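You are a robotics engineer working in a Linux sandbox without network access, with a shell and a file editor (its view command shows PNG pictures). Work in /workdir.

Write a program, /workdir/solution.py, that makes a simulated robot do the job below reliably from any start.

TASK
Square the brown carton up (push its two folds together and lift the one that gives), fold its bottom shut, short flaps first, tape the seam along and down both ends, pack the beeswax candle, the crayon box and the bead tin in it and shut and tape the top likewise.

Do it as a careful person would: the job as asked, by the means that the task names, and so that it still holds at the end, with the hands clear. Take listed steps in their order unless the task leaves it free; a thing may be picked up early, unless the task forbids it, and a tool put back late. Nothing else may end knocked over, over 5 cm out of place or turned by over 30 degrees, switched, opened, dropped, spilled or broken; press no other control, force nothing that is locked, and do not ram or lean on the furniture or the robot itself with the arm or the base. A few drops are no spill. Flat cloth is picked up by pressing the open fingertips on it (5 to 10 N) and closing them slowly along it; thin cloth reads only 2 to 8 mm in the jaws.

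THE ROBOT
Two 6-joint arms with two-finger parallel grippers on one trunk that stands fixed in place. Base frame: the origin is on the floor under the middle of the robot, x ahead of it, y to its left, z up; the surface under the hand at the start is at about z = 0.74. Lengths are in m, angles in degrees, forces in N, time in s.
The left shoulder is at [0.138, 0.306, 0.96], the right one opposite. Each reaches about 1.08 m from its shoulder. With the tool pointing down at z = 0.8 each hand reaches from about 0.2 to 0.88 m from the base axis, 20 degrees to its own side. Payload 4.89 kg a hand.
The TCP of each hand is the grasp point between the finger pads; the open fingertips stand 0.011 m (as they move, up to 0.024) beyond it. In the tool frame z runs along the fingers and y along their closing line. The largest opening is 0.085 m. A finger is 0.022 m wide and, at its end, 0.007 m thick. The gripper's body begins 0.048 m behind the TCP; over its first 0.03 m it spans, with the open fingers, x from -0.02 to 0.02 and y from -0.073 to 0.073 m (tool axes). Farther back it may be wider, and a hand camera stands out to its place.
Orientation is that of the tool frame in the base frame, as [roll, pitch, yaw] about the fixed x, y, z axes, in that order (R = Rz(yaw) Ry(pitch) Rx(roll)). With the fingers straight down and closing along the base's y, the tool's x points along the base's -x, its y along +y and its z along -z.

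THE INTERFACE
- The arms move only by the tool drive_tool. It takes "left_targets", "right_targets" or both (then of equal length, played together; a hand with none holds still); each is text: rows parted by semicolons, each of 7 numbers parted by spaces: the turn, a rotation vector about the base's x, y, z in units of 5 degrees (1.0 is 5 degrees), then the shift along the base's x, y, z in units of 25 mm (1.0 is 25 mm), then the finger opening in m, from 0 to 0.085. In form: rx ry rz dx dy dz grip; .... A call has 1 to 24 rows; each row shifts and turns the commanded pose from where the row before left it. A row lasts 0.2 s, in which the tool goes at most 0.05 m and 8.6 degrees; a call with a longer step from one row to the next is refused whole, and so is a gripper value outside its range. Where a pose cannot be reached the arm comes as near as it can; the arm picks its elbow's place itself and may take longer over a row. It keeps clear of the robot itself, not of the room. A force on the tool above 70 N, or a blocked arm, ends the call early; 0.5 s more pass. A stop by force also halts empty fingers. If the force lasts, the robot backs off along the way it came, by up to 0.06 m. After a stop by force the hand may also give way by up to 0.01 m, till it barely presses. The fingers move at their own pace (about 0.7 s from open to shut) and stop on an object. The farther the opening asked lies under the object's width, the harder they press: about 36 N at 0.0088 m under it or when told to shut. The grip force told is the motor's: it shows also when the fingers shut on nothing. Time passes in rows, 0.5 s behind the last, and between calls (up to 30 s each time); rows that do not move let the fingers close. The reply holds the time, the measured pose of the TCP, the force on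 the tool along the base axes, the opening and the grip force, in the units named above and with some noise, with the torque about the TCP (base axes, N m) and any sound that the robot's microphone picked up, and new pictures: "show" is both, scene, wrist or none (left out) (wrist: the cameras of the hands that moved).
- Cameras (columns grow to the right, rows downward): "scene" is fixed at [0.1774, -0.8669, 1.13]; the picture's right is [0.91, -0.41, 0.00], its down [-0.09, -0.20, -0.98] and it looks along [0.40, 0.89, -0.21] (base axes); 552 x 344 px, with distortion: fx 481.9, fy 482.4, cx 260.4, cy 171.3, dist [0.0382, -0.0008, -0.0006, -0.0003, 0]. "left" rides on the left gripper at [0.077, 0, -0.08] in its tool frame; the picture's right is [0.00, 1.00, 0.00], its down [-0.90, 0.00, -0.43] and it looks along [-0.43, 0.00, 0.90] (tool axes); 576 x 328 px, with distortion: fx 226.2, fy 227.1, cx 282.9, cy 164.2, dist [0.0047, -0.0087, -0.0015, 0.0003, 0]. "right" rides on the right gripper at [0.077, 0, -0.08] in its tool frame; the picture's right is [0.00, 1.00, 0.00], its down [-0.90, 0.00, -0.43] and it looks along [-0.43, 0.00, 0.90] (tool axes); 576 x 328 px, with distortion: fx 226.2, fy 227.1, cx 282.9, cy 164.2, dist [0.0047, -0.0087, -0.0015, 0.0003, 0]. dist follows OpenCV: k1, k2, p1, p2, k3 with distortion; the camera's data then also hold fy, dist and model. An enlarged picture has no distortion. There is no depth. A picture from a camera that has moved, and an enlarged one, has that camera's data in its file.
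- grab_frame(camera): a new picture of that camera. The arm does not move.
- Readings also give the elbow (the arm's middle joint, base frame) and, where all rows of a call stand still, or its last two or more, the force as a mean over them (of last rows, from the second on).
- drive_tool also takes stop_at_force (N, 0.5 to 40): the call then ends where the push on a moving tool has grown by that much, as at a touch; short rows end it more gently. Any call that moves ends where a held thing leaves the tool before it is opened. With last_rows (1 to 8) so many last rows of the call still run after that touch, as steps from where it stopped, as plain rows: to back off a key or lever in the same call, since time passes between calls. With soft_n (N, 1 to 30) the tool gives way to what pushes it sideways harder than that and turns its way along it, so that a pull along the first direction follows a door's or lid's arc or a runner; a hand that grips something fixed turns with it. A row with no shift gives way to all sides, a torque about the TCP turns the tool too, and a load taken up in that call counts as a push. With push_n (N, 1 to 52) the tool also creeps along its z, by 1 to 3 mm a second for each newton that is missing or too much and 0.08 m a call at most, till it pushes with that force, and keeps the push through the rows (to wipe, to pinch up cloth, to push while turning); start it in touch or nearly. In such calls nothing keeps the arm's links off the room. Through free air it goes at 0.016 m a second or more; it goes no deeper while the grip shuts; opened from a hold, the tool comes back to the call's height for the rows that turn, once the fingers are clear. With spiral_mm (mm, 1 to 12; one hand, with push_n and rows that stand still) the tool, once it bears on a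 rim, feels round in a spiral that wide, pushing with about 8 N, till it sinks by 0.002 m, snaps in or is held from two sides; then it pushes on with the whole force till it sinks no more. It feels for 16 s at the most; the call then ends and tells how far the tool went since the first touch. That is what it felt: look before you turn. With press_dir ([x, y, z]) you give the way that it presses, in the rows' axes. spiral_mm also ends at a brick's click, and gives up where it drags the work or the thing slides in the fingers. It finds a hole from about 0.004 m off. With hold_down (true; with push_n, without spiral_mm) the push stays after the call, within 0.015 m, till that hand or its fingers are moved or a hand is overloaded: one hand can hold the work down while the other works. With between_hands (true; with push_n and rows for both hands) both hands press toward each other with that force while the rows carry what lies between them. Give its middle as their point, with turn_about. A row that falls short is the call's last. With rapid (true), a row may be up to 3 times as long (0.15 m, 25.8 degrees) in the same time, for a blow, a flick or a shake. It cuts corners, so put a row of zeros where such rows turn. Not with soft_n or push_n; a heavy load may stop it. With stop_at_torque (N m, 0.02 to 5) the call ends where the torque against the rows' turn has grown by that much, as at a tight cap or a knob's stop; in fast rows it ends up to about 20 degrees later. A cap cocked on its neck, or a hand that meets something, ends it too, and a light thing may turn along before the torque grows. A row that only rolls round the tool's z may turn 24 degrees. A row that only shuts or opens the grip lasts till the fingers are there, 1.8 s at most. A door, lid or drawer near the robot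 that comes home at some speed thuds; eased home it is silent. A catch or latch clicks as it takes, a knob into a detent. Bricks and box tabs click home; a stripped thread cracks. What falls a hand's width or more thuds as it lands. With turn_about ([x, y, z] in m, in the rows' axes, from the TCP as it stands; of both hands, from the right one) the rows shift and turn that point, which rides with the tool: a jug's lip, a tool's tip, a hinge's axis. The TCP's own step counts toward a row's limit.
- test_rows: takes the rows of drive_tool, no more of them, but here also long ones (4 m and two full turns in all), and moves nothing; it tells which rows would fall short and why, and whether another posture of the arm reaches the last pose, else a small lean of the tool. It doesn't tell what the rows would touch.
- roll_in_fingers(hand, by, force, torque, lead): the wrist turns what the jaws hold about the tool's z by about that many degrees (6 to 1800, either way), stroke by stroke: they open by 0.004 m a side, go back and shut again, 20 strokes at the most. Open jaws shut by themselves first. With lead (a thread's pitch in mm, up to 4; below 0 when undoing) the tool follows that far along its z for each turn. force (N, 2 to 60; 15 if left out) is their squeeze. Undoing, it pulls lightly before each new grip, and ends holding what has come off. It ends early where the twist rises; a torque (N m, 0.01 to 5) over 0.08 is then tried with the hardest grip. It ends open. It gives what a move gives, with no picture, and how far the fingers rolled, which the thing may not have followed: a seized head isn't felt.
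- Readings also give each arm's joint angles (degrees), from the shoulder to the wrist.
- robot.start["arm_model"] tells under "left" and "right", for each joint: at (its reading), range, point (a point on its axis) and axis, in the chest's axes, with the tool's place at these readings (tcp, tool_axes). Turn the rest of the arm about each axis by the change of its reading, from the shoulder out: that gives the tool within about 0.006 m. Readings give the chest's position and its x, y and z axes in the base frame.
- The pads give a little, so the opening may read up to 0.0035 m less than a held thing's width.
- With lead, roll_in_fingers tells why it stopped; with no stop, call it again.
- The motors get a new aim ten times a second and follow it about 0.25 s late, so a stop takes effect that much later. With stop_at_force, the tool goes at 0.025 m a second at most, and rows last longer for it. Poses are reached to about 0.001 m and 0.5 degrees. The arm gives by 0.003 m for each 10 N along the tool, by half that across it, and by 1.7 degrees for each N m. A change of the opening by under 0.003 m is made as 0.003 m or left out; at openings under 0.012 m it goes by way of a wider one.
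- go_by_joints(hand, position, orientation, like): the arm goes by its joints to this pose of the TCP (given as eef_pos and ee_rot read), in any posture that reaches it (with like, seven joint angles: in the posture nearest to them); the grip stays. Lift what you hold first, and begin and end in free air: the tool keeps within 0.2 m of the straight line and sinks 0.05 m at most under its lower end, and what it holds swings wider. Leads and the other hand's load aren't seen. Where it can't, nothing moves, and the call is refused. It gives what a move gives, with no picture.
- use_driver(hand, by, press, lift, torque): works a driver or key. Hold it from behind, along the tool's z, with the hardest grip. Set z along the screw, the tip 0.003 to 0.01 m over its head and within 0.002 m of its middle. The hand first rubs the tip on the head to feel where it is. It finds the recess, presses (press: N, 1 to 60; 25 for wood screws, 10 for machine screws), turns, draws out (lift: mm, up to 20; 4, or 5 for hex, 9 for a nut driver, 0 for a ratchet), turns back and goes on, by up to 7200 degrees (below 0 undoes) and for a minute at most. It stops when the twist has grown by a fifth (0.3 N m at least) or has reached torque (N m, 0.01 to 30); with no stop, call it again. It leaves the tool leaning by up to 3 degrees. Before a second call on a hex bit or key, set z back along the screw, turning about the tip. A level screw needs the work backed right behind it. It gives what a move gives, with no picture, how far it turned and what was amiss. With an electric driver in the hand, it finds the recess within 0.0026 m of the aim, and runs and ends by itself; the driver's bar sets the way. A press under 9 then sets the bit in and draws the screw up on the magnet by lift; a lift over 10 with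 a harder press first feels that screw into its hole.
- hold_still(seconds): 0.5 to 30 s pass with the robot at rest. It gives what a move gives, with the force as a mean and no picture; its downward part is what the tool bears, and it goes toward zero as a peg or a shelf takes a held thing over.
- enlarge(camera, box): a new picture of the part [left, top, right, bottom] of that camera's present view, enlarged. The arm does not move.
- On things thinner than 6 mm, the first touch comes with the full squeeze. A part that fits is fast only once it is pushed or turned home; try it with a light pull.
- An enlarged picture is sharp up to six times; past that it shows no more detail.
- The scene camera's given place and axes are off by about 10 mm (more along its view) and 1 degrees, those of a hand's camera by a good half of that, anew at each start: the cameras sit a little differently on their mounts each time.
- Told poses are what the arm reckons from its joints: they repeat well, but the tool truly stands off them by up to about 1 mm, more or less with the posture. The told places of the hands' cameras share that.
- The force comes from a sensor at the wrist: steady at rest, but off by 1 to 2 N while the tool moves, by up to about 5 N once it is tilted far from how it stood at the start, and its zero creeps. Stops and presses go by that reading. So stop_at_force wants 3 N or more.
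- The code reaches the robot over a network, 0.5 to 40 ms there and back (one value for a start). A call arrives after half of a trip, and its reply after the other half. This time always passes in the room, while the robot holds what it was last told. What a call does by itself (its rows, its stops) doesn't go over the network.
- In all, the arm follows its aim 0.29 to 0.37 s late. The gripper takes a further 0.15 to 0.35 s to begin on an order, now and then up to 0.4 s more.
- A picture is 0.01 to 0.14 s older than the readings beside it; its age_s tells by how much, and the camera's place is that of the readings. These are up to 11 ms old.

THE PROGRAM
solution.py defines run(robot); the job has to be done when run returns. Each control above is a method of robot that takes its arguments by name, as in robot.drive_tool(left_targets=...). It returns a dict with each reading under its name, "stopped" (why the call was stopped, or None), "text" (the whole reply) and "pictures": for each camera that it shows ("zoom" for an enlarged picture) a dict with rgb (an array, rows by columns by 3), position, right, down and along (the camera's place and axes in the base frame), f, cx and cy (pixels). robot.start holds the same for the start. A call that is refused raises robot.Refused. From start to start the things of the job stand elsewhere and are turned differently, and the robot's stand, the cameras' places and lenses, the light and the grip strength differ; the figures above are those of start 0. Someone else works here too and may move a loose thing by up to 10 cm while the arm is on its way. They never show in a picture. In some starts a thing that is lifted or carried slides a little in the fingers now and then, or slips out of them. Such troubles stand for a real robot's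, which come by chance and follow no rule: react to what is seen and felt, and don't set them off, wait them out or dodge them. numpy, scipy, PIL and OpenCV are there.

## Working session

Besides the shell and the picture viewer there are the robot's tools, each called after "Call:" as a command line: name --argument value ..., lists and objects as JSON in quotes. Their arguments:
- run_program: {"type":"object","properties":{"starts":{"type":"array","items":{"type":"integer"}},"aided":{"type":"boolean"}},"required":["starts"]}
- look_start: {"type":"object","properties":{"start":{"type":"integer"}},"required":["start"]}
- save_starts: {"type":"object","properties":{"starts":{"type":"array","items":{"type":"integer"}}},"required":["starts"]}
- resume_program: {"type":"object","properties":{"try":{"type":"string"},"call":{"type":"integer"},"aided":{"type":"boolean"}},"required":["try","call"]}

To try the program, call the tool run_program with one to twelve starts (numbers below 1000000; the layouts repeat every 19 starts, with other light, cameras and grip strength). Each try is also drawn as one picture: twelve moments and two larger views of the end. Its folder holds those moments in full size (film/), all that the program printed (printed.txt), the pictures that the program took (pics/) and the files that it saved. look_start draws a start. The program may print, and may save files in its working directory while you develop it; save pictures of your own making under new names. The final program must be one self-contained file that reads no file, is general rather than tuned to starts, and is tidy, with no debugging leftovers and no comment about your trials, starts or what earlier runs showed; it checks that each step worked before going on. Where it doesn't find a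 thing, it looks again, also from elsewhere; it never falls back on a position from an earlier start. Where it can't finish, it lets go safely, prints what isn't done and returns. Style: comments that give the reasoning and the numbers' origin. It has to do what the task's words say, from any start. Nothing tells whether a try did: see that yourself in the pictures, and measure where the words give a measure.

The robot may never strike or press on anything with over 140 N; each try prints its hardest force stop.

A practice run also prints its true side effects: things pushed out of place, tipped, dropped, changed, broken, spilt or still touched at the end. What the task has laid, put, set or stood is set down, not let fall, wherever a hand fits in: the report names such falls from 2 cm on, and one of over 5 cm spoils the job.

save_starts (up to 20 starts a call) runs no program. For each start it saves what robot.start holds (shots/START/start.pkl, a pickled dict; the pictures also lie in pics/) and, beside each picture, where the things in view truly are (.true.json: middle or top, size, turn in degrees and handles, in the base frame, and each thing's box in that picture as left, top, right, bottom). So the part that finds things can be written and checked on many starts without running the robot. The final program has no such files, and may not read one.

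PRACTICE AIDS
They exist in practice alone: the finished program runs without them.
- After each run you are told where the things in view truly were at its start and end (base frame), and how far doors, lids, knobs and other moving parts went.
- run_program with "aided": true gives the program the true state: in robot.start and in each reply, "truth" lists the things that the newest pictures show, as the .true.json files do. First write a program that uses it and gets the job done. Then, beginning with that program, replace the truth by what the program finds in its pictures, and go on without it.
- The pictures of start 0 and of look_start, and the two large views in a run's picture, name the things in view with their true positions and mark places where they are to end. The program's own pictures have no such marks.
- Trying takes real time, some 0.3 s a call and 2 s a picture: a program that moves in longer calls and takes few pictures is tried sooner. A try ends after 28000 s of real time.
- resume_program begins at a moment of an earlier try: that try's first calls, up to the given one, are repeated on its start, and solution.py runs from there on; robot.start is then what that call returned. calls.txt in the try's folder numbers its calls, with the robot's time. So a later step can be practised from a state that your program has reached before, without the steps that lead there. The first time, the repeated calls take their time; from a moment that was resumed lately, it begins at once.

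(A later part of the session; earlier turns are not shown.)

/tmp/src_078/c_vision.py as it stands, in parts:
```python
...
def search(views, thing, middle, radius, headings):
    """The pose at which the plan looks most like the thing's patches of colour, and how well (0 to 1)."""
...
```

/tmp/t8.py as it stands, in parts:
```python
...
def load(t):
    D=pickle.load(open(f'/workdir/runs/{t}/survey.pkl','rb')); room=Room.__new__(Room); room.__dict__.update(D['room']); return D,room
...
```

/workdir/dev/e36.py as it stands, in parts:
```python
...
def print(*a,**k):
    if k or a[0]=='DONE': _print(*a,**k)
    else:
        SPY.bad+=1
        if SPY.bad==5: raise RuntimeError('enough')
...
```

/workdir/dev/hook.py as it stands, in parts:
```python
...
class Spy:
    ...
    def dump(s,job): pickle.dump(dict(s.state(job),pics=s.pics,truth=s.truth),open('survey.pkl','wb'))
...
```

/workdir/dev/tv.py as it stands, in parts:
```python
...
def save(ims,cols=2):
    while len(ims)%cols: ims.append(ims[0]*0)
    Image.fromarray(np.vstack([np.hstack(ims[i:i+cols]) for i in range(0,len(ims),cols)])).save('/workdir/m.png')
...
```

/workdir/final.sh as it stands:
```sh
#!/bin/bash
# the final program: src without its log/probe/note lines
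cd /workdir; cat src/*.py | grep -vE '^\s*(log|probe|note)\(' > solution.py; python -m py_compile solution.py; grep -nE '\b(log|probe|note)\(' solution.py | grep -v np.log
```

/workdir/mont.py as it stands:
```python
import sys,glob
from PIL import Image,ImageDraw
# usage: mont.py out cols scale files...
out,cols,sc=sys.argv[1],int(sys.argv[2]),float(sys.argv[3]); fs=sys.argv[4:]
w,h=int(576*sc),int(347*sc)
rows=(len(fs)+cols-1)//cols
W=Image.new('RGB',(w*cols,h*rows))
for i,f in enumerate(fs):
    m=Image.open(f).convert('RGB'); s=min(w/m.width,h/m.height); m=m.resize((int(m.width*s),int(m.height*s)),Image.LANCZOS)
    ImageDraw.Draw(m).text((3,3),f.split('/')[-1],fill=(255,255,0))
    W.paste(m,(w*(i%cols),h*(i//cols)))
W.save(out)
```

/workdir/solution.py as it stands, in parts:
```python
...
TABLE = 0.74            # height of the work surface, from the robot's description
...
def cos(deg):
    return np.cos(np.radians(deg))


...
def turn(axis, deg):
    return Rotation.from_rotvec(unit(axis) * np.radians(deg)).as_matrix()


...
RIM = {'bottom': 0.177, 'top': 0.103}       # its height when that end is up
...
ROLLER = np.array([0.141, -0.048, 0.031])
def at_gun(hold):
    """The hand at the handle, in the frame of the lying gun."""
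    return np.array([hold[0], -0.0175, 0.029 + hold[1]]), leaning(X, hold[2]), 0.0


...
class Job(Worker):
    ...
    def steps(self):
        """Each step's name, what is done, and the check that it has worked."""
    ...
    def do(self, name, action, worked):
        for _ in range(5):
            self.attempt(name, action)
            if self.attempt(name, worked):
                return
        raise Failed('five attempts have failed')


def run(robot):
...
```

```bash
cd /workdir && md5sum solution.py && grep -n "^RIM" solution.py && python - <<'E'
import glob,json,numpy as np,re,importlib.util
from PIL import Image,ImageDraw
sp=importlib.util.spec_from_file_location('s','solution.py'); s=importlib.util.module_from_spec(sp); sp.loader.exec_module(s)
runs=['runs/079_start2003']+sorted(glob.glob('runs/080_*'))
rows=[]
for r in runs:
    P=[(f[:-5]+'.png',json.load(open(f))) for f in sorted(glob.glob(r+'/pics/*.json')) if 'true' not in f and 'scene' not in f]
    out=[]
    for end in ('bottom','top'):
        z=0.74+s.RIM[end]+0.0045-0.03+0.23*s.cos(33)
        idx=[i for i,(f,j) in enumerate(P) if abs(j['position'][2]-z)<0.002]
        out.append(idx)
    print(r,len(P),[[P[i][0].split('/')[-1][:-4] for i in o] for o in out])
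    rows.append((r,P,out))
import pickle; pickle.dump(rows,open('/tmp/rows.pkl','wb'))
E
```

```text
4e4efa2120d422a0ff8063ca1c654b70  solution.py
610:RIM = {'bottom': 0.177, 'top': 0.103}       # its height when that end is up
runs/079_start2003 108 [['232_right', '237_right', '384_right', '390_right'], ['057_left', '058_right', '408_left', '409_right', '605_right', '610_right']]
runs/080_start2001 77 [['160_left', '168_right'], ['364_left', '371_right']]
runs/080_start2004 77 [['160_left', '166_left'], ['188_left', '189_right', '369_left', '376_right']]
runs/080_start2005 79 [['174_left', '180_left'], ['202_left', '203_right', '381_left', '389_right']]
runs/080_start2006 77 [['159_left', '167_right'], ['369_left', '376_right']]
runs/080_start2007 79 [['171_left', '177_right'], ['056_left', '057_right', '196_left', '197_right', '372_left', '378_right']]
runs/080_start2008 85 [['183_left', '191_right'], ['446_left', '453_right']]
runs/080_start2009 77 [['161_left', '168_right'], ['374_left', '381_right']]
runs/080_start2012 87 [['165_left', '171_right'], ['372_left', '379_right', '449_left', '455_right']]
runs/080_start2013 83 [['203_left', '210_right'], ['404_left', '410_right']]
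runs/080_start2017 81 [['000_right', '162_left', '170_right'], ['388_left', '395_right']]
runs/080_start2018 77 [['164_left', '172_right'], ['379_left', '386_right']]
```

```bash
cd /workdir && python - <<'E'
import pickle,numpy as np
from PIL import Image,ImageDraw
rows=pickle.load(open('/tmp/rows.pkl','rb'))
def crop(f,box,size):
    m=Image.open(f).convert('RGB').crop(box).resize(size,Image.LANCZOS); ImageDraw.Draw(m).text((2,2),f.split('/')[1][-4:]+' '+f.split('/')[-1][:-4],fill=(255,255,0)); return m
for part,sel in enumerate((rows[:6],rows[6:])):
    W=Image.new('RGB',(7*190,6*200))
    for k,(r,P,(b,t)) in enumerate(sel):
        b,t=b[-2:],t[-2:]
        # packed view: last steep picture before the top is folded
        fs=[P[b[1]-1][0],P[b[0]][0],P[b[1]][0],None,P[t[1]-1][0],P[t[0]][0],P[t[1]][0]]
        c=[i for i in range(b[1],t[0]) if i+2<len(P) and 'left' in P[i+1][0] and 'right' in P[i+2][0] and int(P[i+2][0].split('/')[-1][:3])-int(P[i+1][0].split('/')[-1][:3])==1 and P[i][1]['along'][2]<-0.9 and 1.15<P[i][1]['position'][2]<1.23]
        print(r,[P[i][0].split('/')[-1][:-4] for i in c])
        pickle.dump(None,open('/tmp/x','wb'))
E
python - <<'E'
import pickle
rows=pickle.load(open('/tmp/rows.pkl','rb'))
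r,P,o=rows[1]
for f,j in P[38:]: print(f.split('/')[-1][:-4],[round(x,2) for x in j['position']],round(j['along'][2],2),end=' | ')
E
```

```text
runs/079_start2003 ['393_right', '439_right', '463_right', '504_right']
runs/080_start2001 ['171_right', '222_left', '247_left', '272_left']
runs/080_start2004 ['171_right', '221_left', '246_left']
runs/080_start2005 ['185_right', '236_left', '261_left', '285_left']
runs/080_start2006 ['272_left']
runs/080_start2007 ['181_right', '229_left', '254_left', '278_left']
runs/080_start2008 ['194_right', '305_right']
runs/080_start2009 ['172_right', '224_left', '249_left', '273_left']
runs/080_start2012 ['175_right', '225_left', '250_left', '275_left']
runs/080_start2013 ['214_right', '263_left', '288_left', '312_left']
runs/080_start2017 ['173_right', '242_left', '267_left', '291_left']
runs/080_start2018 ['175_right', '227_left', '252_left', '276_left']
185_left [0.39, 0.34, 1.24] -0.68 | 186_right [0.42, -0.07, 1.24] -0.68 | 188_left [0.46, 0.31, 1.03] -0.64 | 189_right [0.48, -0.01, 1.03] -0.65 | 199_left [0.39, 0.34, 1.19] -0.68 | 200_right [0.42, -0.07, 1.19] -0.68 | 203_left [0.52, 0.48, 1.22] -0.9 | 207_left [0.51, 0.46, 0.92] -0.7 | 213_left [0.51, 0.15, 1.02] -0.7 | 222_left [0.45, 0.14, 1.21] -0.9 | 224_left [0.39, 0.34, 1.19] -0.67 | 225_right [0.42, -0.07, 1.19] -0.68 | 228_left [0.44, 0.45, 1.22] -0.9 | 232_left [0.53, 0.47, 0.96] -0.98 | 238_left [0.48, 0.14, 1.07] -0.98 | 247_left [0.45, 0.14, 1.21] -0.9 | 249_left [0.39, 0.35, 1.19] -0.68 | 250_right [0.41, -0.07, 1.19] -0.68 | 253_left [0.36, 0.41, 1.22] -0.9 | 257_left [0.49, 0.48, 0.95] -0.9 | 263_left [0.49, 0.14, 1.05] -0.9 | 272_left [0.45, 0.14, 1.21] -0.9 | 274_left [0.39, 0.35, 1.19] -0.67 | 275_right [0.42, -0.07, 1.19] -0.68 | 277_left [0.29, 0.12, 1.02] -0.7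 | 278_right [0.64, 0.06, 1.04] -0.9 | 290_left [0.39, 0.35, 1.19] -0.68 | 291_right [0.42, -0.07, 1.19] -0.67 | 294_right [0.43, -0.25, 1.22] -0.9 | 297_right [0.34, -0.19, 0.88] -0.49 | 303_left [0.38, 0.34, 1.19] -0.68 | 307_left [0.36, 0.15, 0.98] -0.33 | 357_left [0.38, 0.35, 1.19] -0.68 | 358_right [0.41, -0.07, 1.19] -0.68 | 362_left [0.41, 0.14, 1.09] -0.9 | 364_left [0.3, 0.13, 1.01] -0.9 | 369_right [0.67, 0.16, 1.09] -0.9 | 371_right [0.78, 0.17, 1.01] -0.9 | 374_right [0.43, -0.24, 1.22] -0.9 | 
```

```bash
cd /workdir && python - <<'E'
import pickle,numpy as np
from PIL import Image,ImageDraw
rows=pickle.load(open('/tmp/rows.pkl','rb'))
def crop(f,box):
    m=Image.open(f).convert('RGB').crop(box).resize((196,196),Image.LANCZOS); ImageDraw.Draw(m).text((2,2),f.split('/')[1][-4:]+' '+f.split('/')[-1][:-4],fill=(255,255,0)); return m
for part,sel in enumerate((rows[:6],rows[6:])):
    W=Image.new('RGB',(7*198,6*198))
    for k,(r,P,(b,t)) in enumerate(sel):
        b,t=b[-2:],t[-2:]
        n=lambda i:int(P[i][0].split('/')[-1][:3])
        pair=lambda i:'left' in P[i][0] and 'right' in P[i+1][0] and n(i+1)-n(i)==1
        # the look into the carton is followed by two pairs: the carton's measure and the approach to folding
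        c=[i for i in range(b[1]+6,t[0]-4) if not pair(i-1) and not pair(i) and pair(i+1) and pair(i+3) and P[i][1]['along'][2]<-0.85 and P[i][1]['position'][2]>1.15]
        fs=[P[b[1]-1][0],P[b[0]][0],P[b[1]][0],P[c[0]][0] if c else P[0][0],P[t[1]-1][0],P[t[0]][0],P[t[1]][0]]
        bx=[(158,20,418,280),(188,80,388,280),(188,80,388,280),(183,50,393,260),(158,20,418,280),(188,80,388,280),(188,80,388,280)]
        for j,(f,x) in enumerate(zip(fs,bx)): W.paste(crop(f,x),(198*j,198*k))
    W.save(f'/tmp/v{part}.png')
E
```

```text
(no output)
```

View /tmp/v0.png

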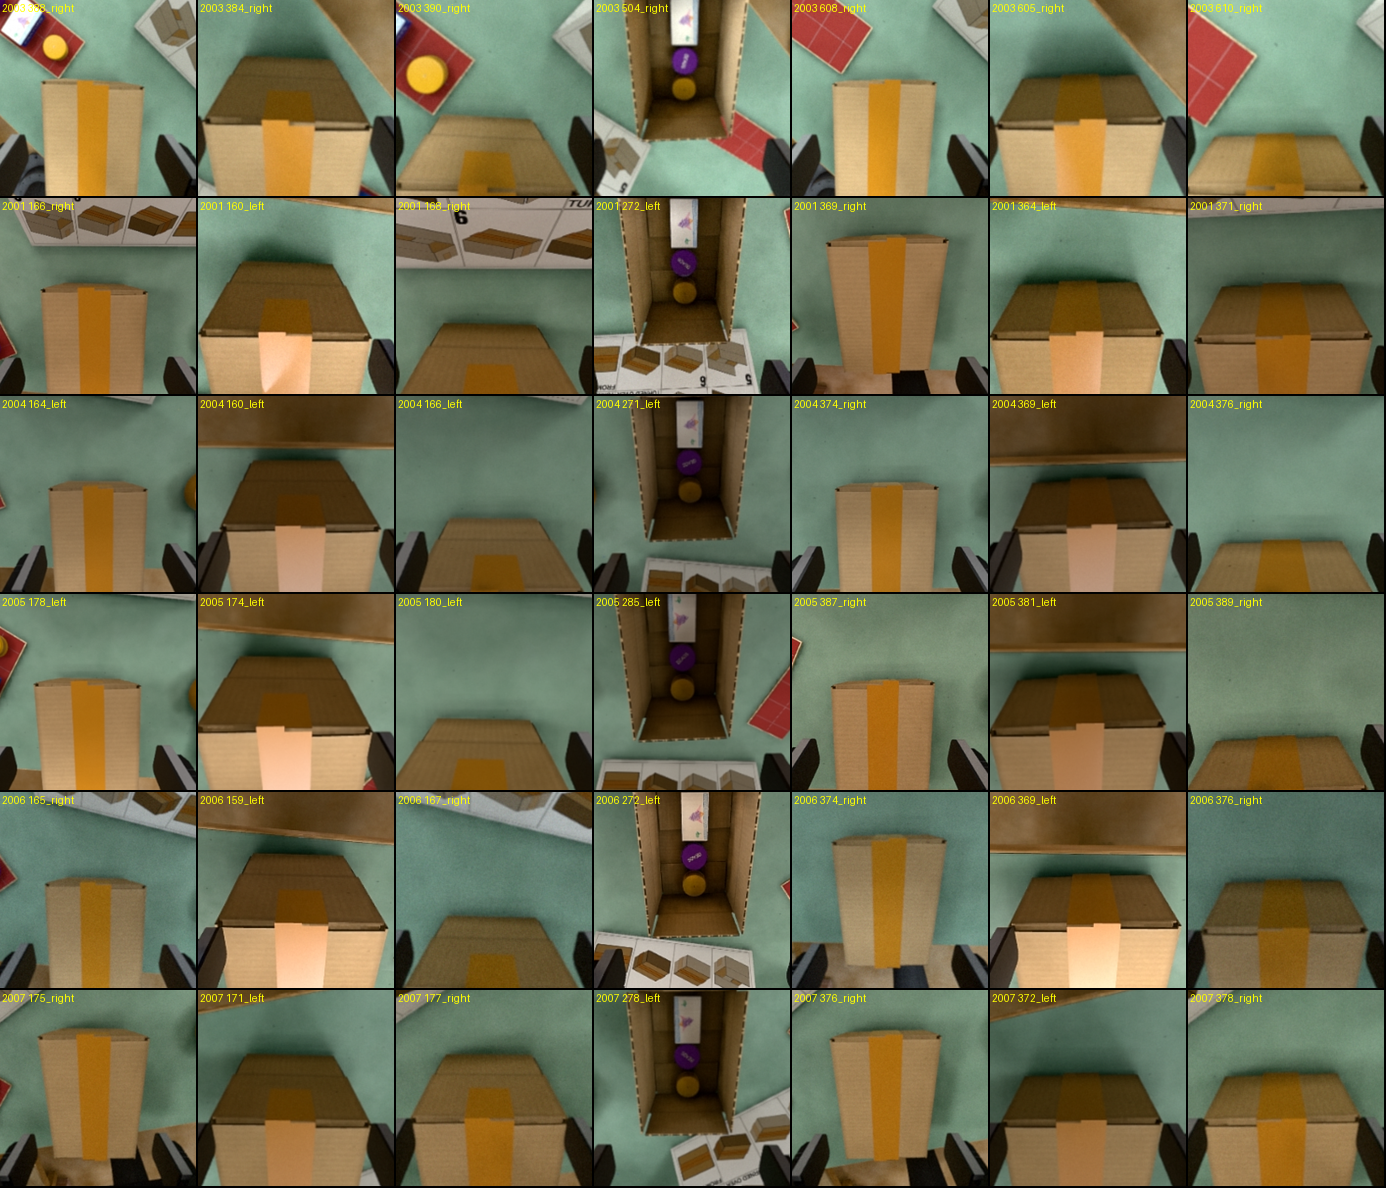

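View /tmp/v1.png

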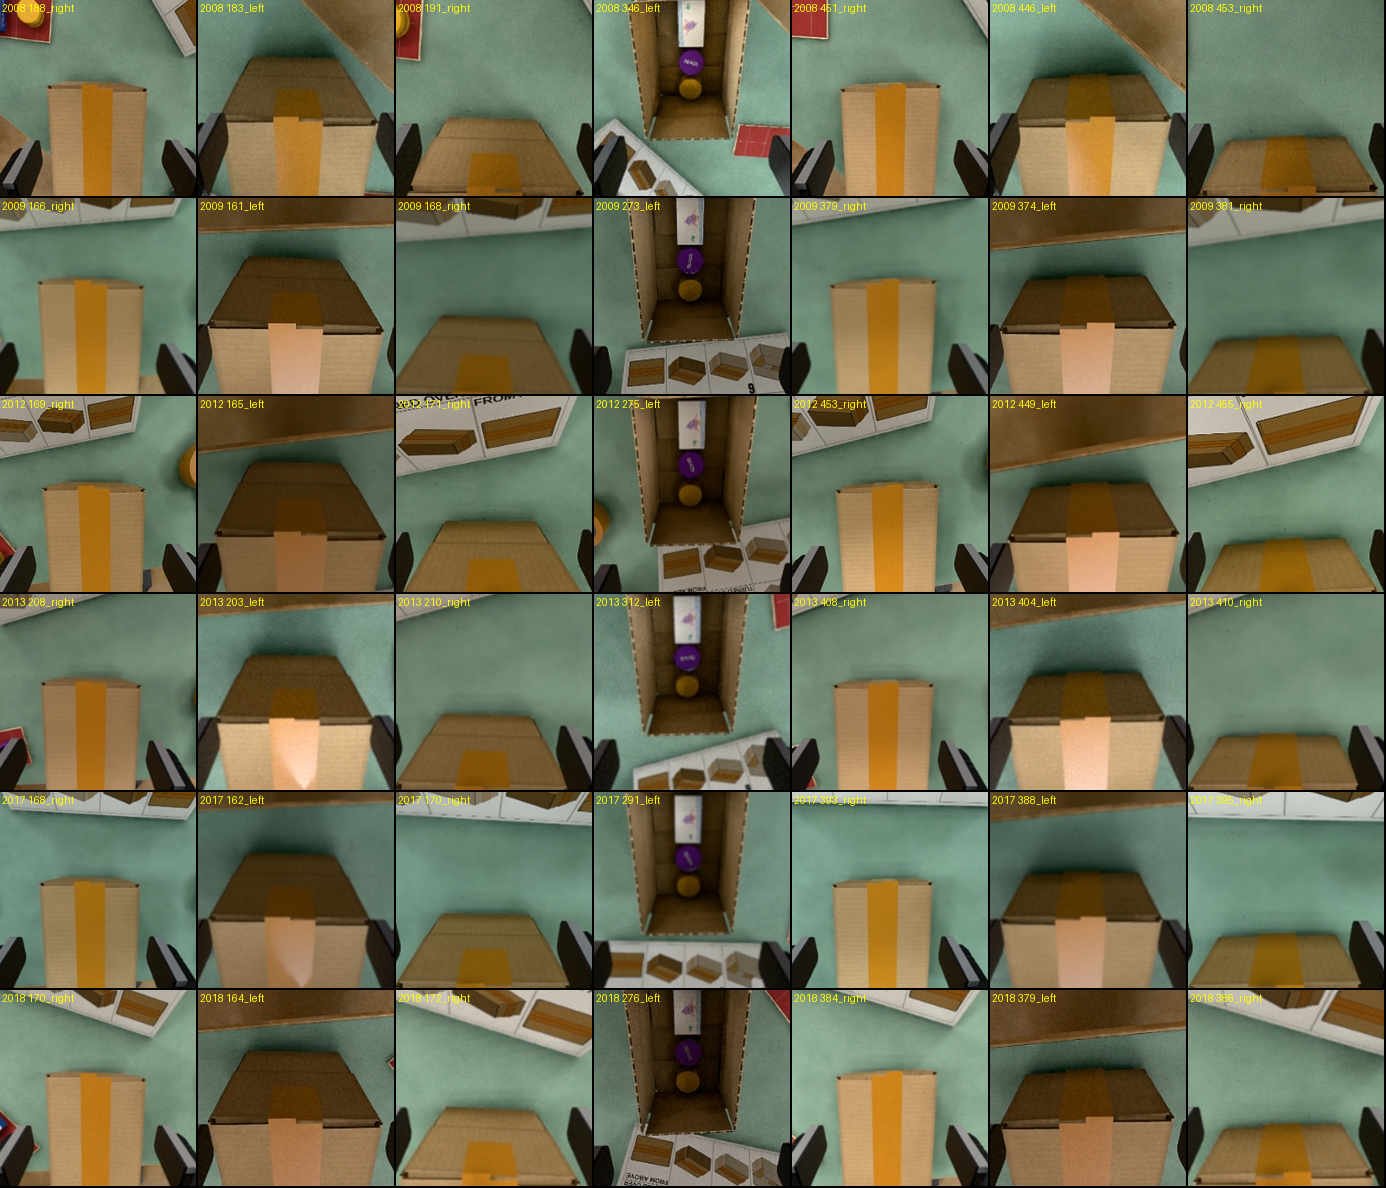

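```bash
cd /workdir && A=runs/080_start2012/pics; B=runs/080_start2017/pics; ls $A | grep png | tail -24 | tr '\n' ' '; echo; ls $B | grep png | sed -n 42,54p | tr '\n' ' '; echo; python - <<'E'
import pickle
rows=pickle.load(open('/tmp/rows.pkl','rb'))
import subprocess
d={r[-4:]:(P,o) for r,P,o in rows}
P,(b,t)=d['2012']; fs=[P[t[0]-1][0],P[t[0]][0],P[t[1]-1][0],P[t[1]][0]]
P,o=d['2017']; i=[k for k,(f,j) in enumerate(P) if '242_left' in f][0]
fs+=[P[k][0] for k in range(i-5,i-1)]
subprocess.run(['python','mont.py','/tmp/m3.png','4','0.62',*fs])
E
for d in runs/079_* runs/080_*; do echo $d hold_still=$(grep -c hold_still $d/calls.txt) $(cmp $d/solution.py solution.py && echo same); done
```

```text
281_right.png 293_left.png 294_right.png 298_right.png 301_right.png 306_left.png 310_left.png 366_left.png 367_right.png 370_left.png 372_left.png 377_right.png 379_right.png 382_right.png 385_right.png 390_left.png 394_left.png 443_left.png 444_right.png 447_left.png 449_left.png 453_right.png 455_right.png 459_right.png 
190_left.png 191_right.png 201_left.png 202_right.png 205_left.png 209_left.png 219_left.png 220_right.png 224_left.png 227_left.png 233_left.png 242_left.png 244_left.png 
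runs/079_start2003 hold_still=13 same
runs/080_start2001 hold_still=7 same
runs/080_start2004 hold_still=7 same
runs/080_start2005 hold_still=7 same
runs/080_start2006 hold_still=7 same
runs/080_start2007 hold_still=7 same
runs/080_start2008 hold_still=10 same
runs/080_start2009 hold_still=7 same
runs/080_start2012 hold_still=8 same
runs/080_start2013 hold_still=7 same
runs/080_start2017 hold_still=7 same
runs/080_start2018 hold_still=7 same
```

View /tmp/m3.png

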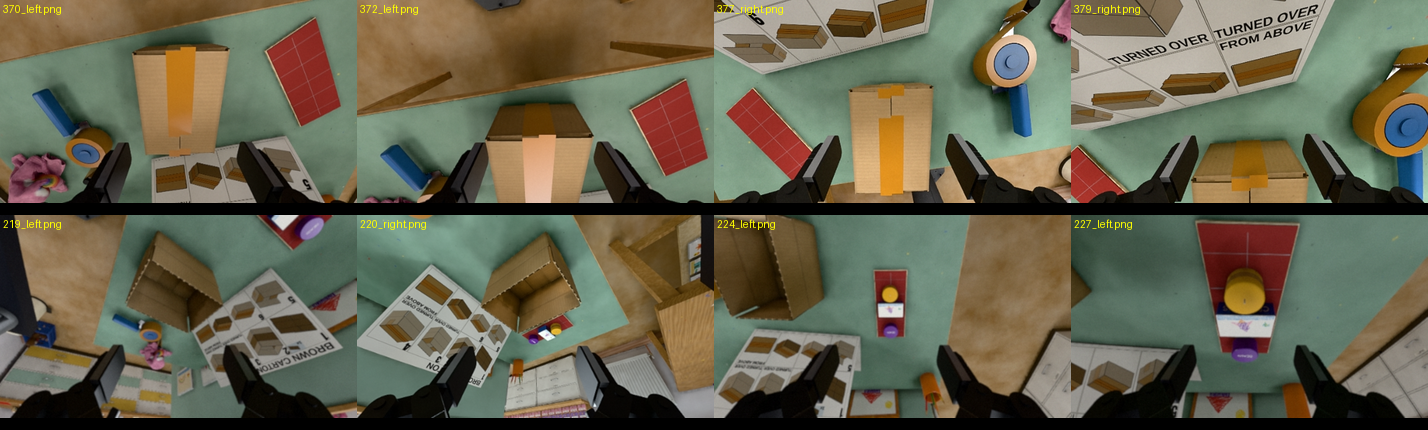

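```bash
cd /workdir; rm -rf /tmp/src_080; cp -r src /tmp/src_080; grep -n "log(" src/*.py | sed -n 1,40p | cut -c1-170; echo; for d in runs/078_start125977 runs/078_start263519; do grep -E "bear|feel|hold" $d/log.txt | head -22 | cut -c1-150; echo; done
```

```text
src/c_vision.py:42:        r, g, b = np.log(soft + 8).transpose(2, 0, 1)
src/c_vision.py:201:    orange = np.log(view.read(cv2.GaussianBlur(view.rgb, (0, 0), 1), pixels)[0] + 8) @ [1, 0, -1]
src/e_look.py:75:        log('calibrated', confirmed, numbers[:12], list(all_places(numbers).values()))
src/e_look.py:85:        log('measure', thing.name, place, place - near, confirmed)
src/e_look.py:95:        log('recognise', thing.name, [o[1:] for o in options])
src/i_job.py:47:        log('squeeze', pushes)
src/i_job.py:65:            log('bear', force, told, missing)
src/i_job.py:106:        log('gripped', thing.name, self.arms.width(hand))
src/i_job.py:116:        log('lowered', touched, self.arms.pose(hand)[0] - goal[0])
src/i_job.py:205:        log('site ease', ease.max(), sites[np.argmax(ease - np.abs(sites[:, 2]) / 50)])
src/i_job.py:217:            log('flat', place)
src/i_job.py:236:        log('drag', here, frames[best], ease[0], ease[best])
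src/i_job.py:310:            log('carton', state, found, confirmed)
src/i_job.py:330:        log('unmoved', self.state, off, confirmed, stays)
src/i_job.py:344:        log('slope', slope, goal)
src/i_job.py:366:        log('keep', here, there)
src/i_job.py:387:        log('make way', goals[score.argmax()], ease[score.argmax()], gap[score.argmax()])
src/i_job.py:438:        log('place for gun', hand, self.gun_home + moves[best], moves[best], ease[best], taking[best])
src/i_job.py:453:        log('skim', np.round(needs, 2), np.round(ease[np.arange(len(way)), np.int32(np.round(lifts * 100))], 1))
src/i_job.py:464:        log('lay better', LIES[GUN].index(lie), ease, hand, grasp[1][:, 2], grasp[1][:, 0])
src/i_job.py:528:        log('hold', hold, confirmed)
src/i_job.py:571:        log('variants', far_dive, lean, near_dive, towards)
src/i_job.py:601:        log('slid', hold)
src/i_job.py:620:        log('STEP gun')
src/i_job.py:649:        log('tape', np.round(contrasts.min(axis=1), 2))
src/i_job.py:667:        log('grasp', thing.name, options)
src/i_job.py:693:        log('bring near', thing.name, hand, lean, spot, ease.max())
src/i_job.py:759:            log('MISHAP', name, mishap)

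[76 t=147] hold [-0.0541, -0.0044, 44.0688] 0.8667
[79 t=153] bear 13 {'left': 14.9} {'left': -1.1}
       true hold [-0.0525 -0.0018 42.9] [0.839, 0.088, 0.995] -180.0 89
[83 t=160] bear 5.7 {'right': 6.8077} {'right': 1.1077}
[84 t=162] bear 5.7 {'right': 7.5418} {'right': 0.7341}
[86 t=164] bear 5.7 {'right': 8.1012} {'right': 0.5594}
[88 t=168] bear 5.7 {'right': 8.8019} {'right': 0.7007}
[91 t=177] bear 6 {'right': 4.8} {'right': 6.8}
[92 t=179] bear 6 {'right': 11.4} {'right': 6.6}
[93 t=180] bear 6 {'right': 11.6} {'right': 0.2}
[95 t=184] bear 6 {'right': 6.2} {'right': 0.2}
[102 t=203] bear 13 {'left': 13.0} {'left': 0.0}
[103 t=205] bear 6 {'right': 6.3} {'right': 0.3}
[105 t=211] bear 6 {'right': 6.7} {'right': 0.7}
[108 t=218] bear 6 {'right': 3.8036} {'right': -2.1964}
[109 t=219] bear 6 {'right': 3.4921} {'right': -0.3114}
[111 t=222] bear 6 {'right': 3.5047} {'right': 0.0126}
[113 t=225] bear 6 {'right': 3.5006} {'right': -0.0041}
[115 t=227] bear 6 {'right': 3.6791} {'right': 0.1785}
       true hold [-0.0540 -0.0016 42.3] [0.403, 0.123, 0.964] -6.0 91
[268 t=498] hold [-0.0548, -0.0042, 44.04] 0.924
[271 t=504] bear 13 {'left': 16.5} {'left': 0.5}

[20 t=29] bear 6 {'left': 3.2, 'right': 0.3} {'left': 0.2, 'right': -2.7}
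[21 t=30] bear 6 {'left': 4.5, 'right': -0.4} {'left': 1.3, 'right': -0.7}
[22 t=31] bear 6 {'left': 6.1, 'right': -1.2} {'left': 1.6, 'right': -0.8}
[23 t=33] bear 6 {'left': 8.1, 'right': -1.4} {'left': 2.0, 'right': -0.2}
[24 t=34] bear 6 {'left': 9.8, 'right': -2.1} {'left': 1.7, 'right': -0.7}
[25 t=35] bear 6 {'left': 10.4, 'right': -3.5} {'left': 0.6, 'right': -1.4}
[26 t=36] bear 6 {'left': 10.9, 'right': -4.1} {'left': 0.5, 'right': -0.6}
[107 t=190] hold [-0.0561, -0.0025, 43.7644] 0.6362
[110 t=197] bear 13 {'left': 18.9} {'left': 2.9}
[111 t=198] bear 13 {'left': 19.7} {'left': 0.8}
       true hold [-0.0526 -0.0008 43.2] [0.842, -0.299, 1.007] -81.0 90
[115 t=204] bear 5.7 {'right': 5.7892} {'right': 0.0892}
[117 t=207] bear 5.7 {'right': 6.0037} {'right': 0.2145}
[119 t=210] bear 5.7 {'right': 6.3999} {'right': 0.3962}
[122 t=219] bear 6 {'right': 4.3} {'right': 6.3}
[123 t=220] bear 6 {'right': 10.2} {'right': 5.9}
[124 t=221] bear 6 {'right': 9.54} {'right': -1.2}
[125 t=223] bear 6 {'right': 9.1} {'right': -0.8}
[127 t=226] bear 6 {'right': 7.3} {'right': 1.3}
[128 t=228] bear 6 {'right': 6.2} {'right': -2.0}
[129 t=229] bear 6 {'right': 6.09} {'right': -0.2}
[136 t=247] bear 13 {'left': 16.5} {'left': 3.5}
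```

```bash
cd /workdir && awk '$1>=136 && $1<=186{printf "%s:%.1f%s ", $1, $2-p, ($4=="drive_tool"?"":substr($4,1,1))} {p=$2}' runs/079_start2003/calls.txt; echo; echo;  awk '$1>=217 && $1<=256{printf "%s:%.1f%s ", $1, $2-p, ($4=="drive_tool"?"":substr($4,1,1))} {p=$2}' runs/079_start2003/calls.txt; echo; echo; awk '$1>=277 && $1<=330{printf "%s:%.1f%s ", $1, $2-p, ($4=="drive_tool"?"":substr($4,1,1))} {p=$2}' runs/079_start2003/calls.txt; echo; echo; awk '$1>=262 && $1<=400{printf "%s:%.1f%s ", $1, $2-p, ($4=="drive_tool"?"":substr($4,1,1))} {p=$2}' runs/080_start2012/calls.txt
```

```text
136:2.0 137:0.0g 138:2.7 139:2.0 140:1.3 141:3.2 142:1.7 143:1.3 144:1.4 145:1.3 146:1.7 147:1.2 148:2.5 149:4.6 150:1.9 151:1.5 152:1.2 153:1.3 154:2.7 155:1.2 156:1.7 157:1.0h 158:3.3 159:3.3 160:4.0 161:2.3 162:2.7 163:1.2 164:2.1 165:1.3 166:3.4 167:1.3 168:4.4 169:1.5 170:1.3 171:1.4 172:1.3 173:1.2 174:1.5 175:1.3 176:1.2 177:1.5 178:1.3 179:1.4 180:1.3 181:3.9 182:1.6 183:3.5 184:3.5 185:2.2 186:1.1h 

217:0.0g 218:2.7 219:2.0 220:1.3 221:3.3 222:1.6 223:1.3 224:1.3 225:1.4 226:1.3 227:1.6 228:1.3 229:2.3 230:4.6 231:1.9 232:1.4 233:1.5 234:1.5 235:1.2 236:1.3 237:2.7 238:1.2 239:1.3 240:1.2 241:1.3 242:1.3 243:1.2 244:1.3 245:1.2 246:1.3 247:1.6 248:1.0h 249:0.8 250:1.5 251:0.8 252:4.3 253:3.3 254:10.4 255:2.2 256:1.0h 

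277:0.0g 278:2.7 279:2.1 280:1.2 281:3.3 282:1.7 283:1.2 284:1.3 285:1.4 286:1.3 287:1.7 288:1.2 289:2.3 290:4.7 291:1.8 292:1.3 293:1.4 294:1.5 295:2.7 296:1.2 297:1.7 298:1.1h 299:3.2 300:3.4 301:4.1 302:2.2 303:2.7 304:1.2 305:2.1 306:1.3 307:3.4 308:1.3 309:1.3 310:4.4 311:1.5 312:1.3 313:1.4 314:1.3 315:1.4 316:1.3 317:1.3 318:1.4 319:1.3 320:1.4 321:1.3 322:1.3 323:3.8 324:1.7 325:3.5 326:3.9 327:2.2 328:1.0h 329:1.7 330:1.7 

262:1.5 263:3.3 264:0.0g 265:1.8 266:4.1 267:2.0 268:0.0g 269:2.8 270:2.8 271:1.3 272:3.3 273:1.7 274:1.3 275:1.6 276:1.3 277:1.7 278:1.3 279:2.3 280:4.9 281:1.9 282:1.5 283:2.7 284:1.4 285:1.3 286:1.3 287:1.3 288:1.7 289:1.0h 290:3.4 291:3.4 292:4.1 293:2.3 294:2.7 295:2.2 296:1.3 297:3.5 298:1.3 299:4.6 300:1.5 301:1.3 302:1.3 303:1.3 304:1.5 305:1.4 306:1.5 307:1.3 308:1.5 309:1.3 310:3.6 311:1.7 312:3.9 313:0.9 314:2.3 315:1.1h 316:1.7 317:1.7 318:2.3 319:2.4 320:0.0g 321:0.1g 322:3.5 323:2.3 324:0.1g 325:1.5 326:0.0g 327:1.4 328:2.9 329:5.8 330:0.0g 331:1.5 332:0.1g 333:1.3 334:4.8 335:0.1g 336:3.9 337:1.9 338:0.1g 339:1.2 340:2.9 341:1.9 342:3.1 343:0.1g 344:1.7 345:4.3 346:2.1 347:0.1g 348:2.7 349:2.1 350:1.3 351:1.3 352:3.4 353:1.7 354:1.3 355:1.7 356:1.3 357:1.6 358:1.3 359:2.5 360:4.7 361:1.9 362:1.5 363:1.6 364:2.7 365:1.3 366:3.9 367:3.4 368:4.1 369:2.3 370:2.7 371:2.1 372:3.6 373:1.3 374:4.5 375:1.5 376:1.4 377:1.5 378:1.3 379:1.5 380:1.3 381:1.5 382:1.4 383:3.3 384:1.7 385:3.9 386:0.9 387:2.5 388:1.0h 389:1.5 390:1.8 391:2.3 392:2.3 393:0.0g 394:0.1g 395:3.3 396:2.4 397:0.0g 398:1.7 399:0.1g 400:1.3 
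```

```bash
cd /workdir && python - <<'E'
import glob,re
for f in sorted(glob.glob('runs/07[048]_*/log.txt')+glob.glob('runs/067_*/log.txt')):
    L=[l for l in open(f)]
    i=0; out=[]
    while i<len(L):
        if "bear 5.7" in L[i] and i+1<len(L):
            j=i+1
            while j<len(L) and ('bear 5.7' in L[j] or 'bear 7' in L[j] or 'bear' not in L[j]) and '] tape' not in L[j] and 'MISHAP' not in L[j]: j+=1
            seq=[]
            while j<len(L) and 'bear 13' not in L[j] and 'MISHAP' not in L[j]:
                m=re.search(r"\[(\d+) .*bear 6 \{'right': (\S+)\} \{'right': (\S+)\}",L[j])
                if m: seq.append((int(m[1]),float(m[2]),float(m[3])))
                j+=1
            if seq:
                s=''
                for k,(n,t,m) in enumerate(seq):
                    s+=(' || ' if k and n-seq[k-1][0]>1 else ' ')+'%.1f'%(6-m)
                    if k+1==len(seq) or seq[k+1][0]-n>1: s+=' (%+.1f)'%(t-6)
                out.append(s)
            i=j
        i+=1
    if out: print(f.split('/')[1].replace('_start',':'),'   ##'.join(out))
E
```

```text
067:117  -0.6 5.2 (-0.6) || 6.0 (+0.0)   ## -0.4 0.1 5.8 (+4.5) || 6.8 (-0.8)
067:119  0.1 0.3 4.2 6.5 (+5.1) || 7.0 (-1.0)   ## 0.3 0.3 2.4 6.8 (+6.6) || 7.1 (-1.1)
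067:120  0.0 0.5 4.3 6.9 (+4.7) || 6.5 (-0.5)   ## 0.2 0.5 4.7 7.0 (+4.1) || 5.6 (+0.4)
067:121  0.7 0.8 3.6 7.2 7.2 5.1 (+4.1) || 4.2 7.6 7.1 (+0.3)   ## 0.6 0.5 6.0 (+2.9) || 6.4 (-0.4)
067:123  1.1 0.9 7.6 6.8 (+0.7) || 7.1 (-1.1)   ## 1.8 1.9 5.4 (+0.9) || 6.6 (-0.6)
067:124  0.1 0.4 6.0 (+3.5) || 6.6 (-0.6)   ## -0.2 -0.2 6.8 (+4.0) || 6.4 (-0.4)
067:125  0.0 0.5 5.4 (+4.1) || 7.5 4.9 (-0.9)   ## -0.1 0.1 6.8 (+3.6) || 5.8 (+0.2)
067:126  -0.2 -0.1 6.6 (+4.0) || 7.0 (-1.0)   ## -0.2 0.1 6.7 (+3.7) || 6.8 (-0.8)
067:127  -0.6 -0.4 6.8 (+4.6) || 6.2 (-0.2)   ## -0.4 -0.3 6.7 (+4.3) || 6.1 (-0.1)
067:128  0.7 0.1 7.2 7.0 (+2.0) || 4.6 7.7 6.9 (-0.0)   ## -0.2 -0.3 6.4 (+4.3) || 6.6 (-0.6)
067:129  0.6 1.1 7.1 (+1.7) || 6.5 (-0.5)   ## 0.1 0.0 6.9 (+3.4) || 6.7 (-0.7)
078:125977  -0.8 -0.6 5.8 (+5.6) || 5.8 (+0.2)   ## -0.4 -0.2 6.1 (+4.5) || 6.5 (-0.5)
078:263519  -0.3 0.1 7.2 6.8 (+3.1) || 4.7 8.0 6.2 (+0.1)   ## -1.1 -1.2 5.8 (+6.2) || 6.1 (-0.1)
078:29463  -0.6 -0.8 5.3 (+6.1) || 6.0 (+0.0)   ## -0.6 -0.8 7.2 6.6 (+4.4) || 6.4 (-0.4)
078:333305  -1.6 -0.6 6.4 (+5.4) || 6.9 (-0.9)   ## 0.7 0.4 6.8 (+2.5) || 6.8 (-0.8)
078:40717  0.6 1.1 7.4 7.8 5.2 (+1.0) || 3.8 7.3 7.1 (+0.9)   ## 0.0 0.5 7.7 7.7 5.4 (+2.0) || 7.0 (-1.0)
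078:450788  0.9 1.0 6.0 (+2.1) || 3.5 8.3 6.9 (+0.7)   ## 0.8 1.1 3.5 7.7 7.4 5.1 (+3.4) || 4.3 6.4 (+1.5)
078:518246  0.2 0.2 6.6 (+3.3) || 6.1 (-0.1)   ## -0.3 -0.5 7.2 6.6 (+3.8) || 6.3 (-0.3)
078:674021  0.8 1.4 0.9 7.2 7.6 6.5 (+5.1) || 7.2 4.6 5.1 (+0.1)   ## 0.3 0.3 4.0 7.0 (+4.8) || 7.0 (-1.0)
078:7734  -1.8 -1.3 5.7 (+6.3) || 5.7 (+0.3)   ## -0.6 -1.2 5.8 (+5.8) || 5.7 (+0.3)
078:860412  1.1 1.6 1.4 7.4 7.5 5.0 (+4.9) || 5.5 (+0.5)   ## 1.4 0.9 1.4 7.9 7.6 5.3 (+4.8) || 4.8 8.1 5.5 (+0.3)
078:91238  0.3 2.1 7.2 6.7 (+0.6) || 6.7 (-0.7)   ## 0.2 2.1 6.9 (+1.2) || 6.8 (-0.8)
078:999101  1.0 1.2 3.1 7.6 7.8 5.2 (+3.3) || 4.5 7.2 5.5 (+1.1)   ## 0.9 0.9 0.8 7.6 7.8 7.5 5.3 (+5.1) || 4.3 8.0 4.9 (+1.2)
```

```bash
cd /workdir && cat > dev/thin.py <<'E'

# ---- development: logs every call without making any of its own
LOG=open('log.txt','w')
class Thin:
    def __init__(s,r): s.r,s.start,s.Refused,s.n=r,r.start,r.Refused,0
    def __getattr__(s,name):
        def f(**kw):
            r=getattr(s.r,name)(**kw); s.n+=1
            if name!='grab_frame' and ON:
                p,R=np.array(r['right_eef_pos']),Rotation.from_euler('xyz',r['right_ee_rot'],degrees=True).as_matrix()
                ro=(p+R@(at_gun(ON[0])[1].T@(ROLLER-at_gun(ON[0])[0]))-JOB.carton*[1,1,0]-TABLE*Z)@turn(Z,JOB.carton[2])
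                print(s.n,'%.1f'%r['time_s'],'roller',np.round(ro*1000,1),'F',np.round(np.array(r['right_ft_force'])@turn(Z,JOB.carton[2]),1),'T',np.round(np.array(r['right_wrist_torque'])@turn(Z,JOB.carton[2]),2),'w %.1f'%(1000*r['right_gripper_width']),'g',r['right_gripper_force'],'Lz',r['left_ft_force'][2],'rips',len(re.findall(r'\brip\b',r['text'])),[l[:40] for l in r['text'].split('\n') if 'snap' in l],r['stopped'] or '',file=LOG,flush=True)
            return r
        return f
ON=[]
_mh=Job.measure_hold
def mh(self,top):
    h=_mh(self,top); ON[:]=[h.copy()]; print('HOLD',h,top,file=LOG); return h
Job.measure_hold=mh
_it=Job.is_taped
class Enough(BaseException): pass
def it(self,end):
    ON.clear(); ok=_it(self,end); print('TAPED',end,ok,file=LOG,flush=True)
    if end=='top' or not ok: raise Enough
    return ok
Job.is_taped=it
def run(robot):
    global JOB
    JOB=Job(Thin(robot))
    try:
        for step in JOB.steps(): JOB.do(*step)
    except Enough: pass
E
cat dev/final_079.py dev/thin.py > solution.py && python -m py_compile solution.py && sed -n 985,1008p solution.py
```

```text
def tipped(lie, grasp):
    """The hand when it has rolled a fallen gun to the right.

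    Such a roll takes a flipped gun onto its rim, and from there onto its plate. It goes past the angle
    at which the gun balances, 60 and 20 degrees.
    """
    (x, _, z), R, _ = grasp
    height, roll = (0.064, turn(Y, -8) @ turn(X, 72)) if lie is GUN_FLIPPED else ((z + 0.025) * cos(45), turn(X, 45))
    return np.array([x, 0, height]), roll @ R, 0.0


def at_goods(lean, off=0.0):
    """The hand at one of the goods, in its frame; the fingertips stay 7 mm over what it stands on."""
    return np.array([off, 0, 0.028]), leaning(X, lean), 0.075


def gun_axes(dive):
    """The gun standing over the seam with its nose pointing away, and down by dive."""
    nose = cos(dive) * X - sin(dive) * Z
    return np.column_stack([nose, np.cross(-Y, nose), -Y])
```

Call:
run_program --starts '[2003,2012]' --aided true

```text
start 2003: the program ran to its end; ended at 379 s after 205 calls; force stops 0; side effects: none; picture: runs/081_start2003/film.png
truly, at the start (base frame, m): brown carton middle [0.628, -0.371, 0.742], turned -134.0 degrees; beeswax candle middle [0.846, -0.241, 0.765], turned -34.0 degrees; brown carton inside top [0.596, -0.34, 0.818], turned -134.0 degrees; crayon box middle [0.895, -0.168, 0.763], turned -34.0 degrees; bead tin middle [0.944, -0.094, 0.763], turned -34.0 degrees; brown carton back wall middle [0.524, -0.478, 0.751], turned to 178.0 degrees (shut 90.0, open 0.0); brown carton back bottom flap middle [0.46, -0.416, 0.751], turned to 0.0 degrees (shut 90.0, open 0.0); brown carton right bottom flap middle [0.438, -0.444, 0.744], turned to -0.0 degrees (shut 90.0, open 0.0); brown carton back top flap middle [0.588, -0.54, 0.751], turned to 0.0 degrees (shut 90.0, open 0.0); blue tape gun middle [0.432, -0.628, 0.769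], turned -48.0 degrees; brown carton front bottom flap middle [0.564, -0.309, 0.742], turned to 0.0 degrees (shut 90.0, open 0.0); brown carton left wall middle [0.653, -0.345, 0.748], turned to 2.0 degrees (shut 90.0, open 0.0); brown carton left bottom flap middle [0.592, -0.286, 0.748], turned to 0.0 degrees (shut 90.0, open 0.0); brown carton front top flap middle [0.692, -0.432, 0.742], turned to 0.0 degrees (shut 90.0, open 0.0); brown carton left top flap middle [0.714, -0.405, 0.748], turned to 0.0 degrees (shut 90.0, open 0.0); leaflet middle [0.852, -0.637, 0.873], turned -129.0 degrees
truly, at the end (base frame, m): brown carton middle [0.664, -0.248, 0.866], turned -180.0 degrees; beeswax candle middle [0.846, -0.236, 0.765], turned -34.0 degrees; brown carton inside top [0.664, -0.324, 0.911], turned -180.0 degrees; crayon box middle [0.896, -0.164, 0.763], turned -35.0 degrees; bead tin middle [0.946, -0.091, 0.763], turned -35.0 degrees; brown carton left bottom flap middle [0.736, -0.323, 0.913], turned to 89.8 degrees (shut 90.0, open 0.0); brown carton left wall middle [0.774, -0.324, 0.866], turned to 88.5 degrees (shut 90.0, open 0.0); brown carton front bottom flap middle [0.664, -0.286, 0.917], turned to 90.2 degrees (shut 90.0, open 0.0); brown carton back bottom flap middle [0.661, -0.363, 0.917], turned to 89.7 degrees (shut 90.0, open 0.0); brown carton back wall middle [0.661, -0.401, 0.866], turned to 91.5 degrees (shut 90.0, open 0.0); brown carton left top flap middle [0.774, -0.324, 0.782], turned to 0.0 degrees (shut 90.0, open 0.0); brown carton right bottom flap middle [0.589, -0.326, 0.913], turned to 89.8 degrees (shut 90.0, open 0.0); brown carton front top flap middle [0.664, -0.248, 0.778], turned to 1.0 degrees (shut 90.0, open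 0.0); brown carton right wall middle [0.55, -0.325, 0.866], turned to 88.5 degrees (shut 90.0, open 0.0); red project board middle [0.896, -0.164, 0.744], turned -35.0 degrees; leaflet middle [0.852, -0.637, 0.873], turned -129.0 degrees
truly, parts that move: brown carton back wall turns from 90 (shut) to 0 (open) degrees: 178 at the start, 45 to 178 on the way, 91.5 at the end; brown carton back bottom flap turns from 90 (shut) to 0 (open) degrees: 0 at the start, 0 to 90 on the way, 89.7 at the end; brown carton right bottom flap turns from 90 (shut) to 0 (open) degrees: -0 at the start, -0 to 94.8 on the way, 89.8 at the end; brown carton back top flap turns from 90 (shut) to 0 (open) degrees: 0 at the start, 0 to 1.6 on the way, 1 at the end; brown carton front bottom flap turns from 90 (shut) to 0 (open) degrees: 0 at the start, -1.5 to 90.2 on the way, 90.2 at the end; brown carton left wall turns from 90 (shut) to 0 (open) degrees: 2 at the start, 2 to 135.1 on the way, 88.5 at the end; brown carton left bottom flap turns from 90 (shut) to 0 (open) degrees: 0 at the start, 0 to 95.5 on the way, 89.8 at the end; brown carton front top flap turns from 90 (shut) to 0 (open) degrees: 0 at the start, -0.3 to 2.2 on the way, 1 at the end

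start 2012: the program ran to its end; ended at 636 s after 339 calls; force stops 0; side effects: none; picture: runs/081_start2012/film.png
truly, at the start (base frame, m): brown carton middle [0.666, 0.17, 0.742], turned -103.0 degrees; beeswax candle middle [0.583, 0.392, 0.765], turned -63.0 degrees; brown carton inside top [0.623, 0.18, 0.818], turned -103.0 degrees; crayon box middle [0.661, 0.432, 0.763], turned -63.0 degrees; bead tin middle [0.74, 0.472, 0.763], turned -63.0 degrees; brown carton back bottom flap middle [0.547, 0.043, 0.751], turned to 0.0 degrees (shut 90.0, open 0.0); brown carton right bottom flap middle [0.543, 0.008, 0.744], turned to -0.0 degrees (shut 90.0, open 0.0); brown carton back wall middle [0.634, 0.024, 0.751], turned to 178.0 degrees (shut 90.0, open 0.0); brown carton back top flap middle [0.72, 0.005, 0.751], turned to 0.0 degrees (shut 90.0, open 0.0); brown carton front bottom flap middle [0.58, 0.19, 0.742], turned to 0.0 degrees (shut 90.0, open 0.0); red project board middle [0.661, 0.432, 0.744], turned -63.0 degrees; brown carton left bottom flap middle [0.591, 0.223, 0.748], turned to 0.0 degrees (shut 90.0, open 0.0); brown carton left wall middle [0.674, 0.204, 0.748], turned to 2.0 degrees (shut 90.0, open 0.0); brown carton front top flap middle [0.753, 0.151, 0.742], turned to 0.0 degrees (shut 90.0, open 0.0); brown carton left top flap middle [0.757, 0.186, 0.748], turned to 0.0 degrees (shut 90.0, open 0.0); blue tape gun middle [0.713, -0.176, 0.769], turned 6.0 degrees
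truly, at the end (base frame, m): brown carton middle [0.646, 0.193, 0.792], turned -9.0 degrees; brown carton right top flap middle [0.709, 0.105, 0.839], turned to 89.8 degrees (shut 90.0, open 0.0); brown carton right wall middle [0.746, 0.1, 0.792], turned to 88.8 degrees (shut 90.0, open 0.0); leaflet middle [0.936, 0.204, 0.873], turned -87.0 degrees; brown carton back top flap middle [0.632, 0.078, 0.843], turned to 89.7 degrees (shut 90.0, open 0.0); brown carton front top flap middle [0.64, 0.155, 0.843], turned to 90.1 degrees (shut 90.0, open 0.0); brown carton back wall middle [0.626, 0.041, 0.792], turned to 91.2 degrees (shut 90.0, open 0.0); brown carton left top flap middle [0.563, 0.129, 0.839], turned to 89.8 degrees (shut 90.0, open 0.0); brown carton front bottom flap middle [0.64, 0.155, 0.742], turned to 90.0 degrees (shut 90.0, open 0.0); blue tape gun middle [0.715, -0.177, 0.769], turned 6.0 degrees; brown carton left wall middle [0.525, 0.134, 0.792], turned to 88.8 degrees (shut 90.0, open 0.0); red project board middle [0.661, 0.432, 0.744], turned -63.0 degrees
truly, parts that move: brown carton back bottom flap turns from 90 (shut) to 0 (open) degrees: 0 at the start, -0.1 to 90.1 on the way, 90 at the end; brown carton right bottom flap turns from 90 (shut) to 0 (open) degrees: -0 at the start, -0 to 98.7 on the way, 89.7 at the end; brown carton back wall turns from 90 (shut) to 0 (open) degrees: 178 at the start, 45 to 178 on the way, 91.2 at the end; brown carton back top flap turns from 90 (shut) to 0 (open) degrees: 0 at the start, 0 to 90 on the way, 89.7 at the end; brown carton front bottom flap turns from 90 (shut) to 0 (open) degrees: 0 at the start, 0 to 90.3 on the way, 90 at the end; brown carton left bottom flap turns from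 90 (shut) to 0 (open) degrees: 0 at the start, 0 to 96.1 on the way, 89.7 at the end; brown carton left wall turns from 90 (shut) to 0 (open) degrees: 2 at the start, 2 to 135.1 on the way, 88.8 at the end; brown carton front top flap turns from 90 (shut) to 0 (open) degrees: 0 at the start, 0 to 90.3 on the way, 90.1 at the end
```

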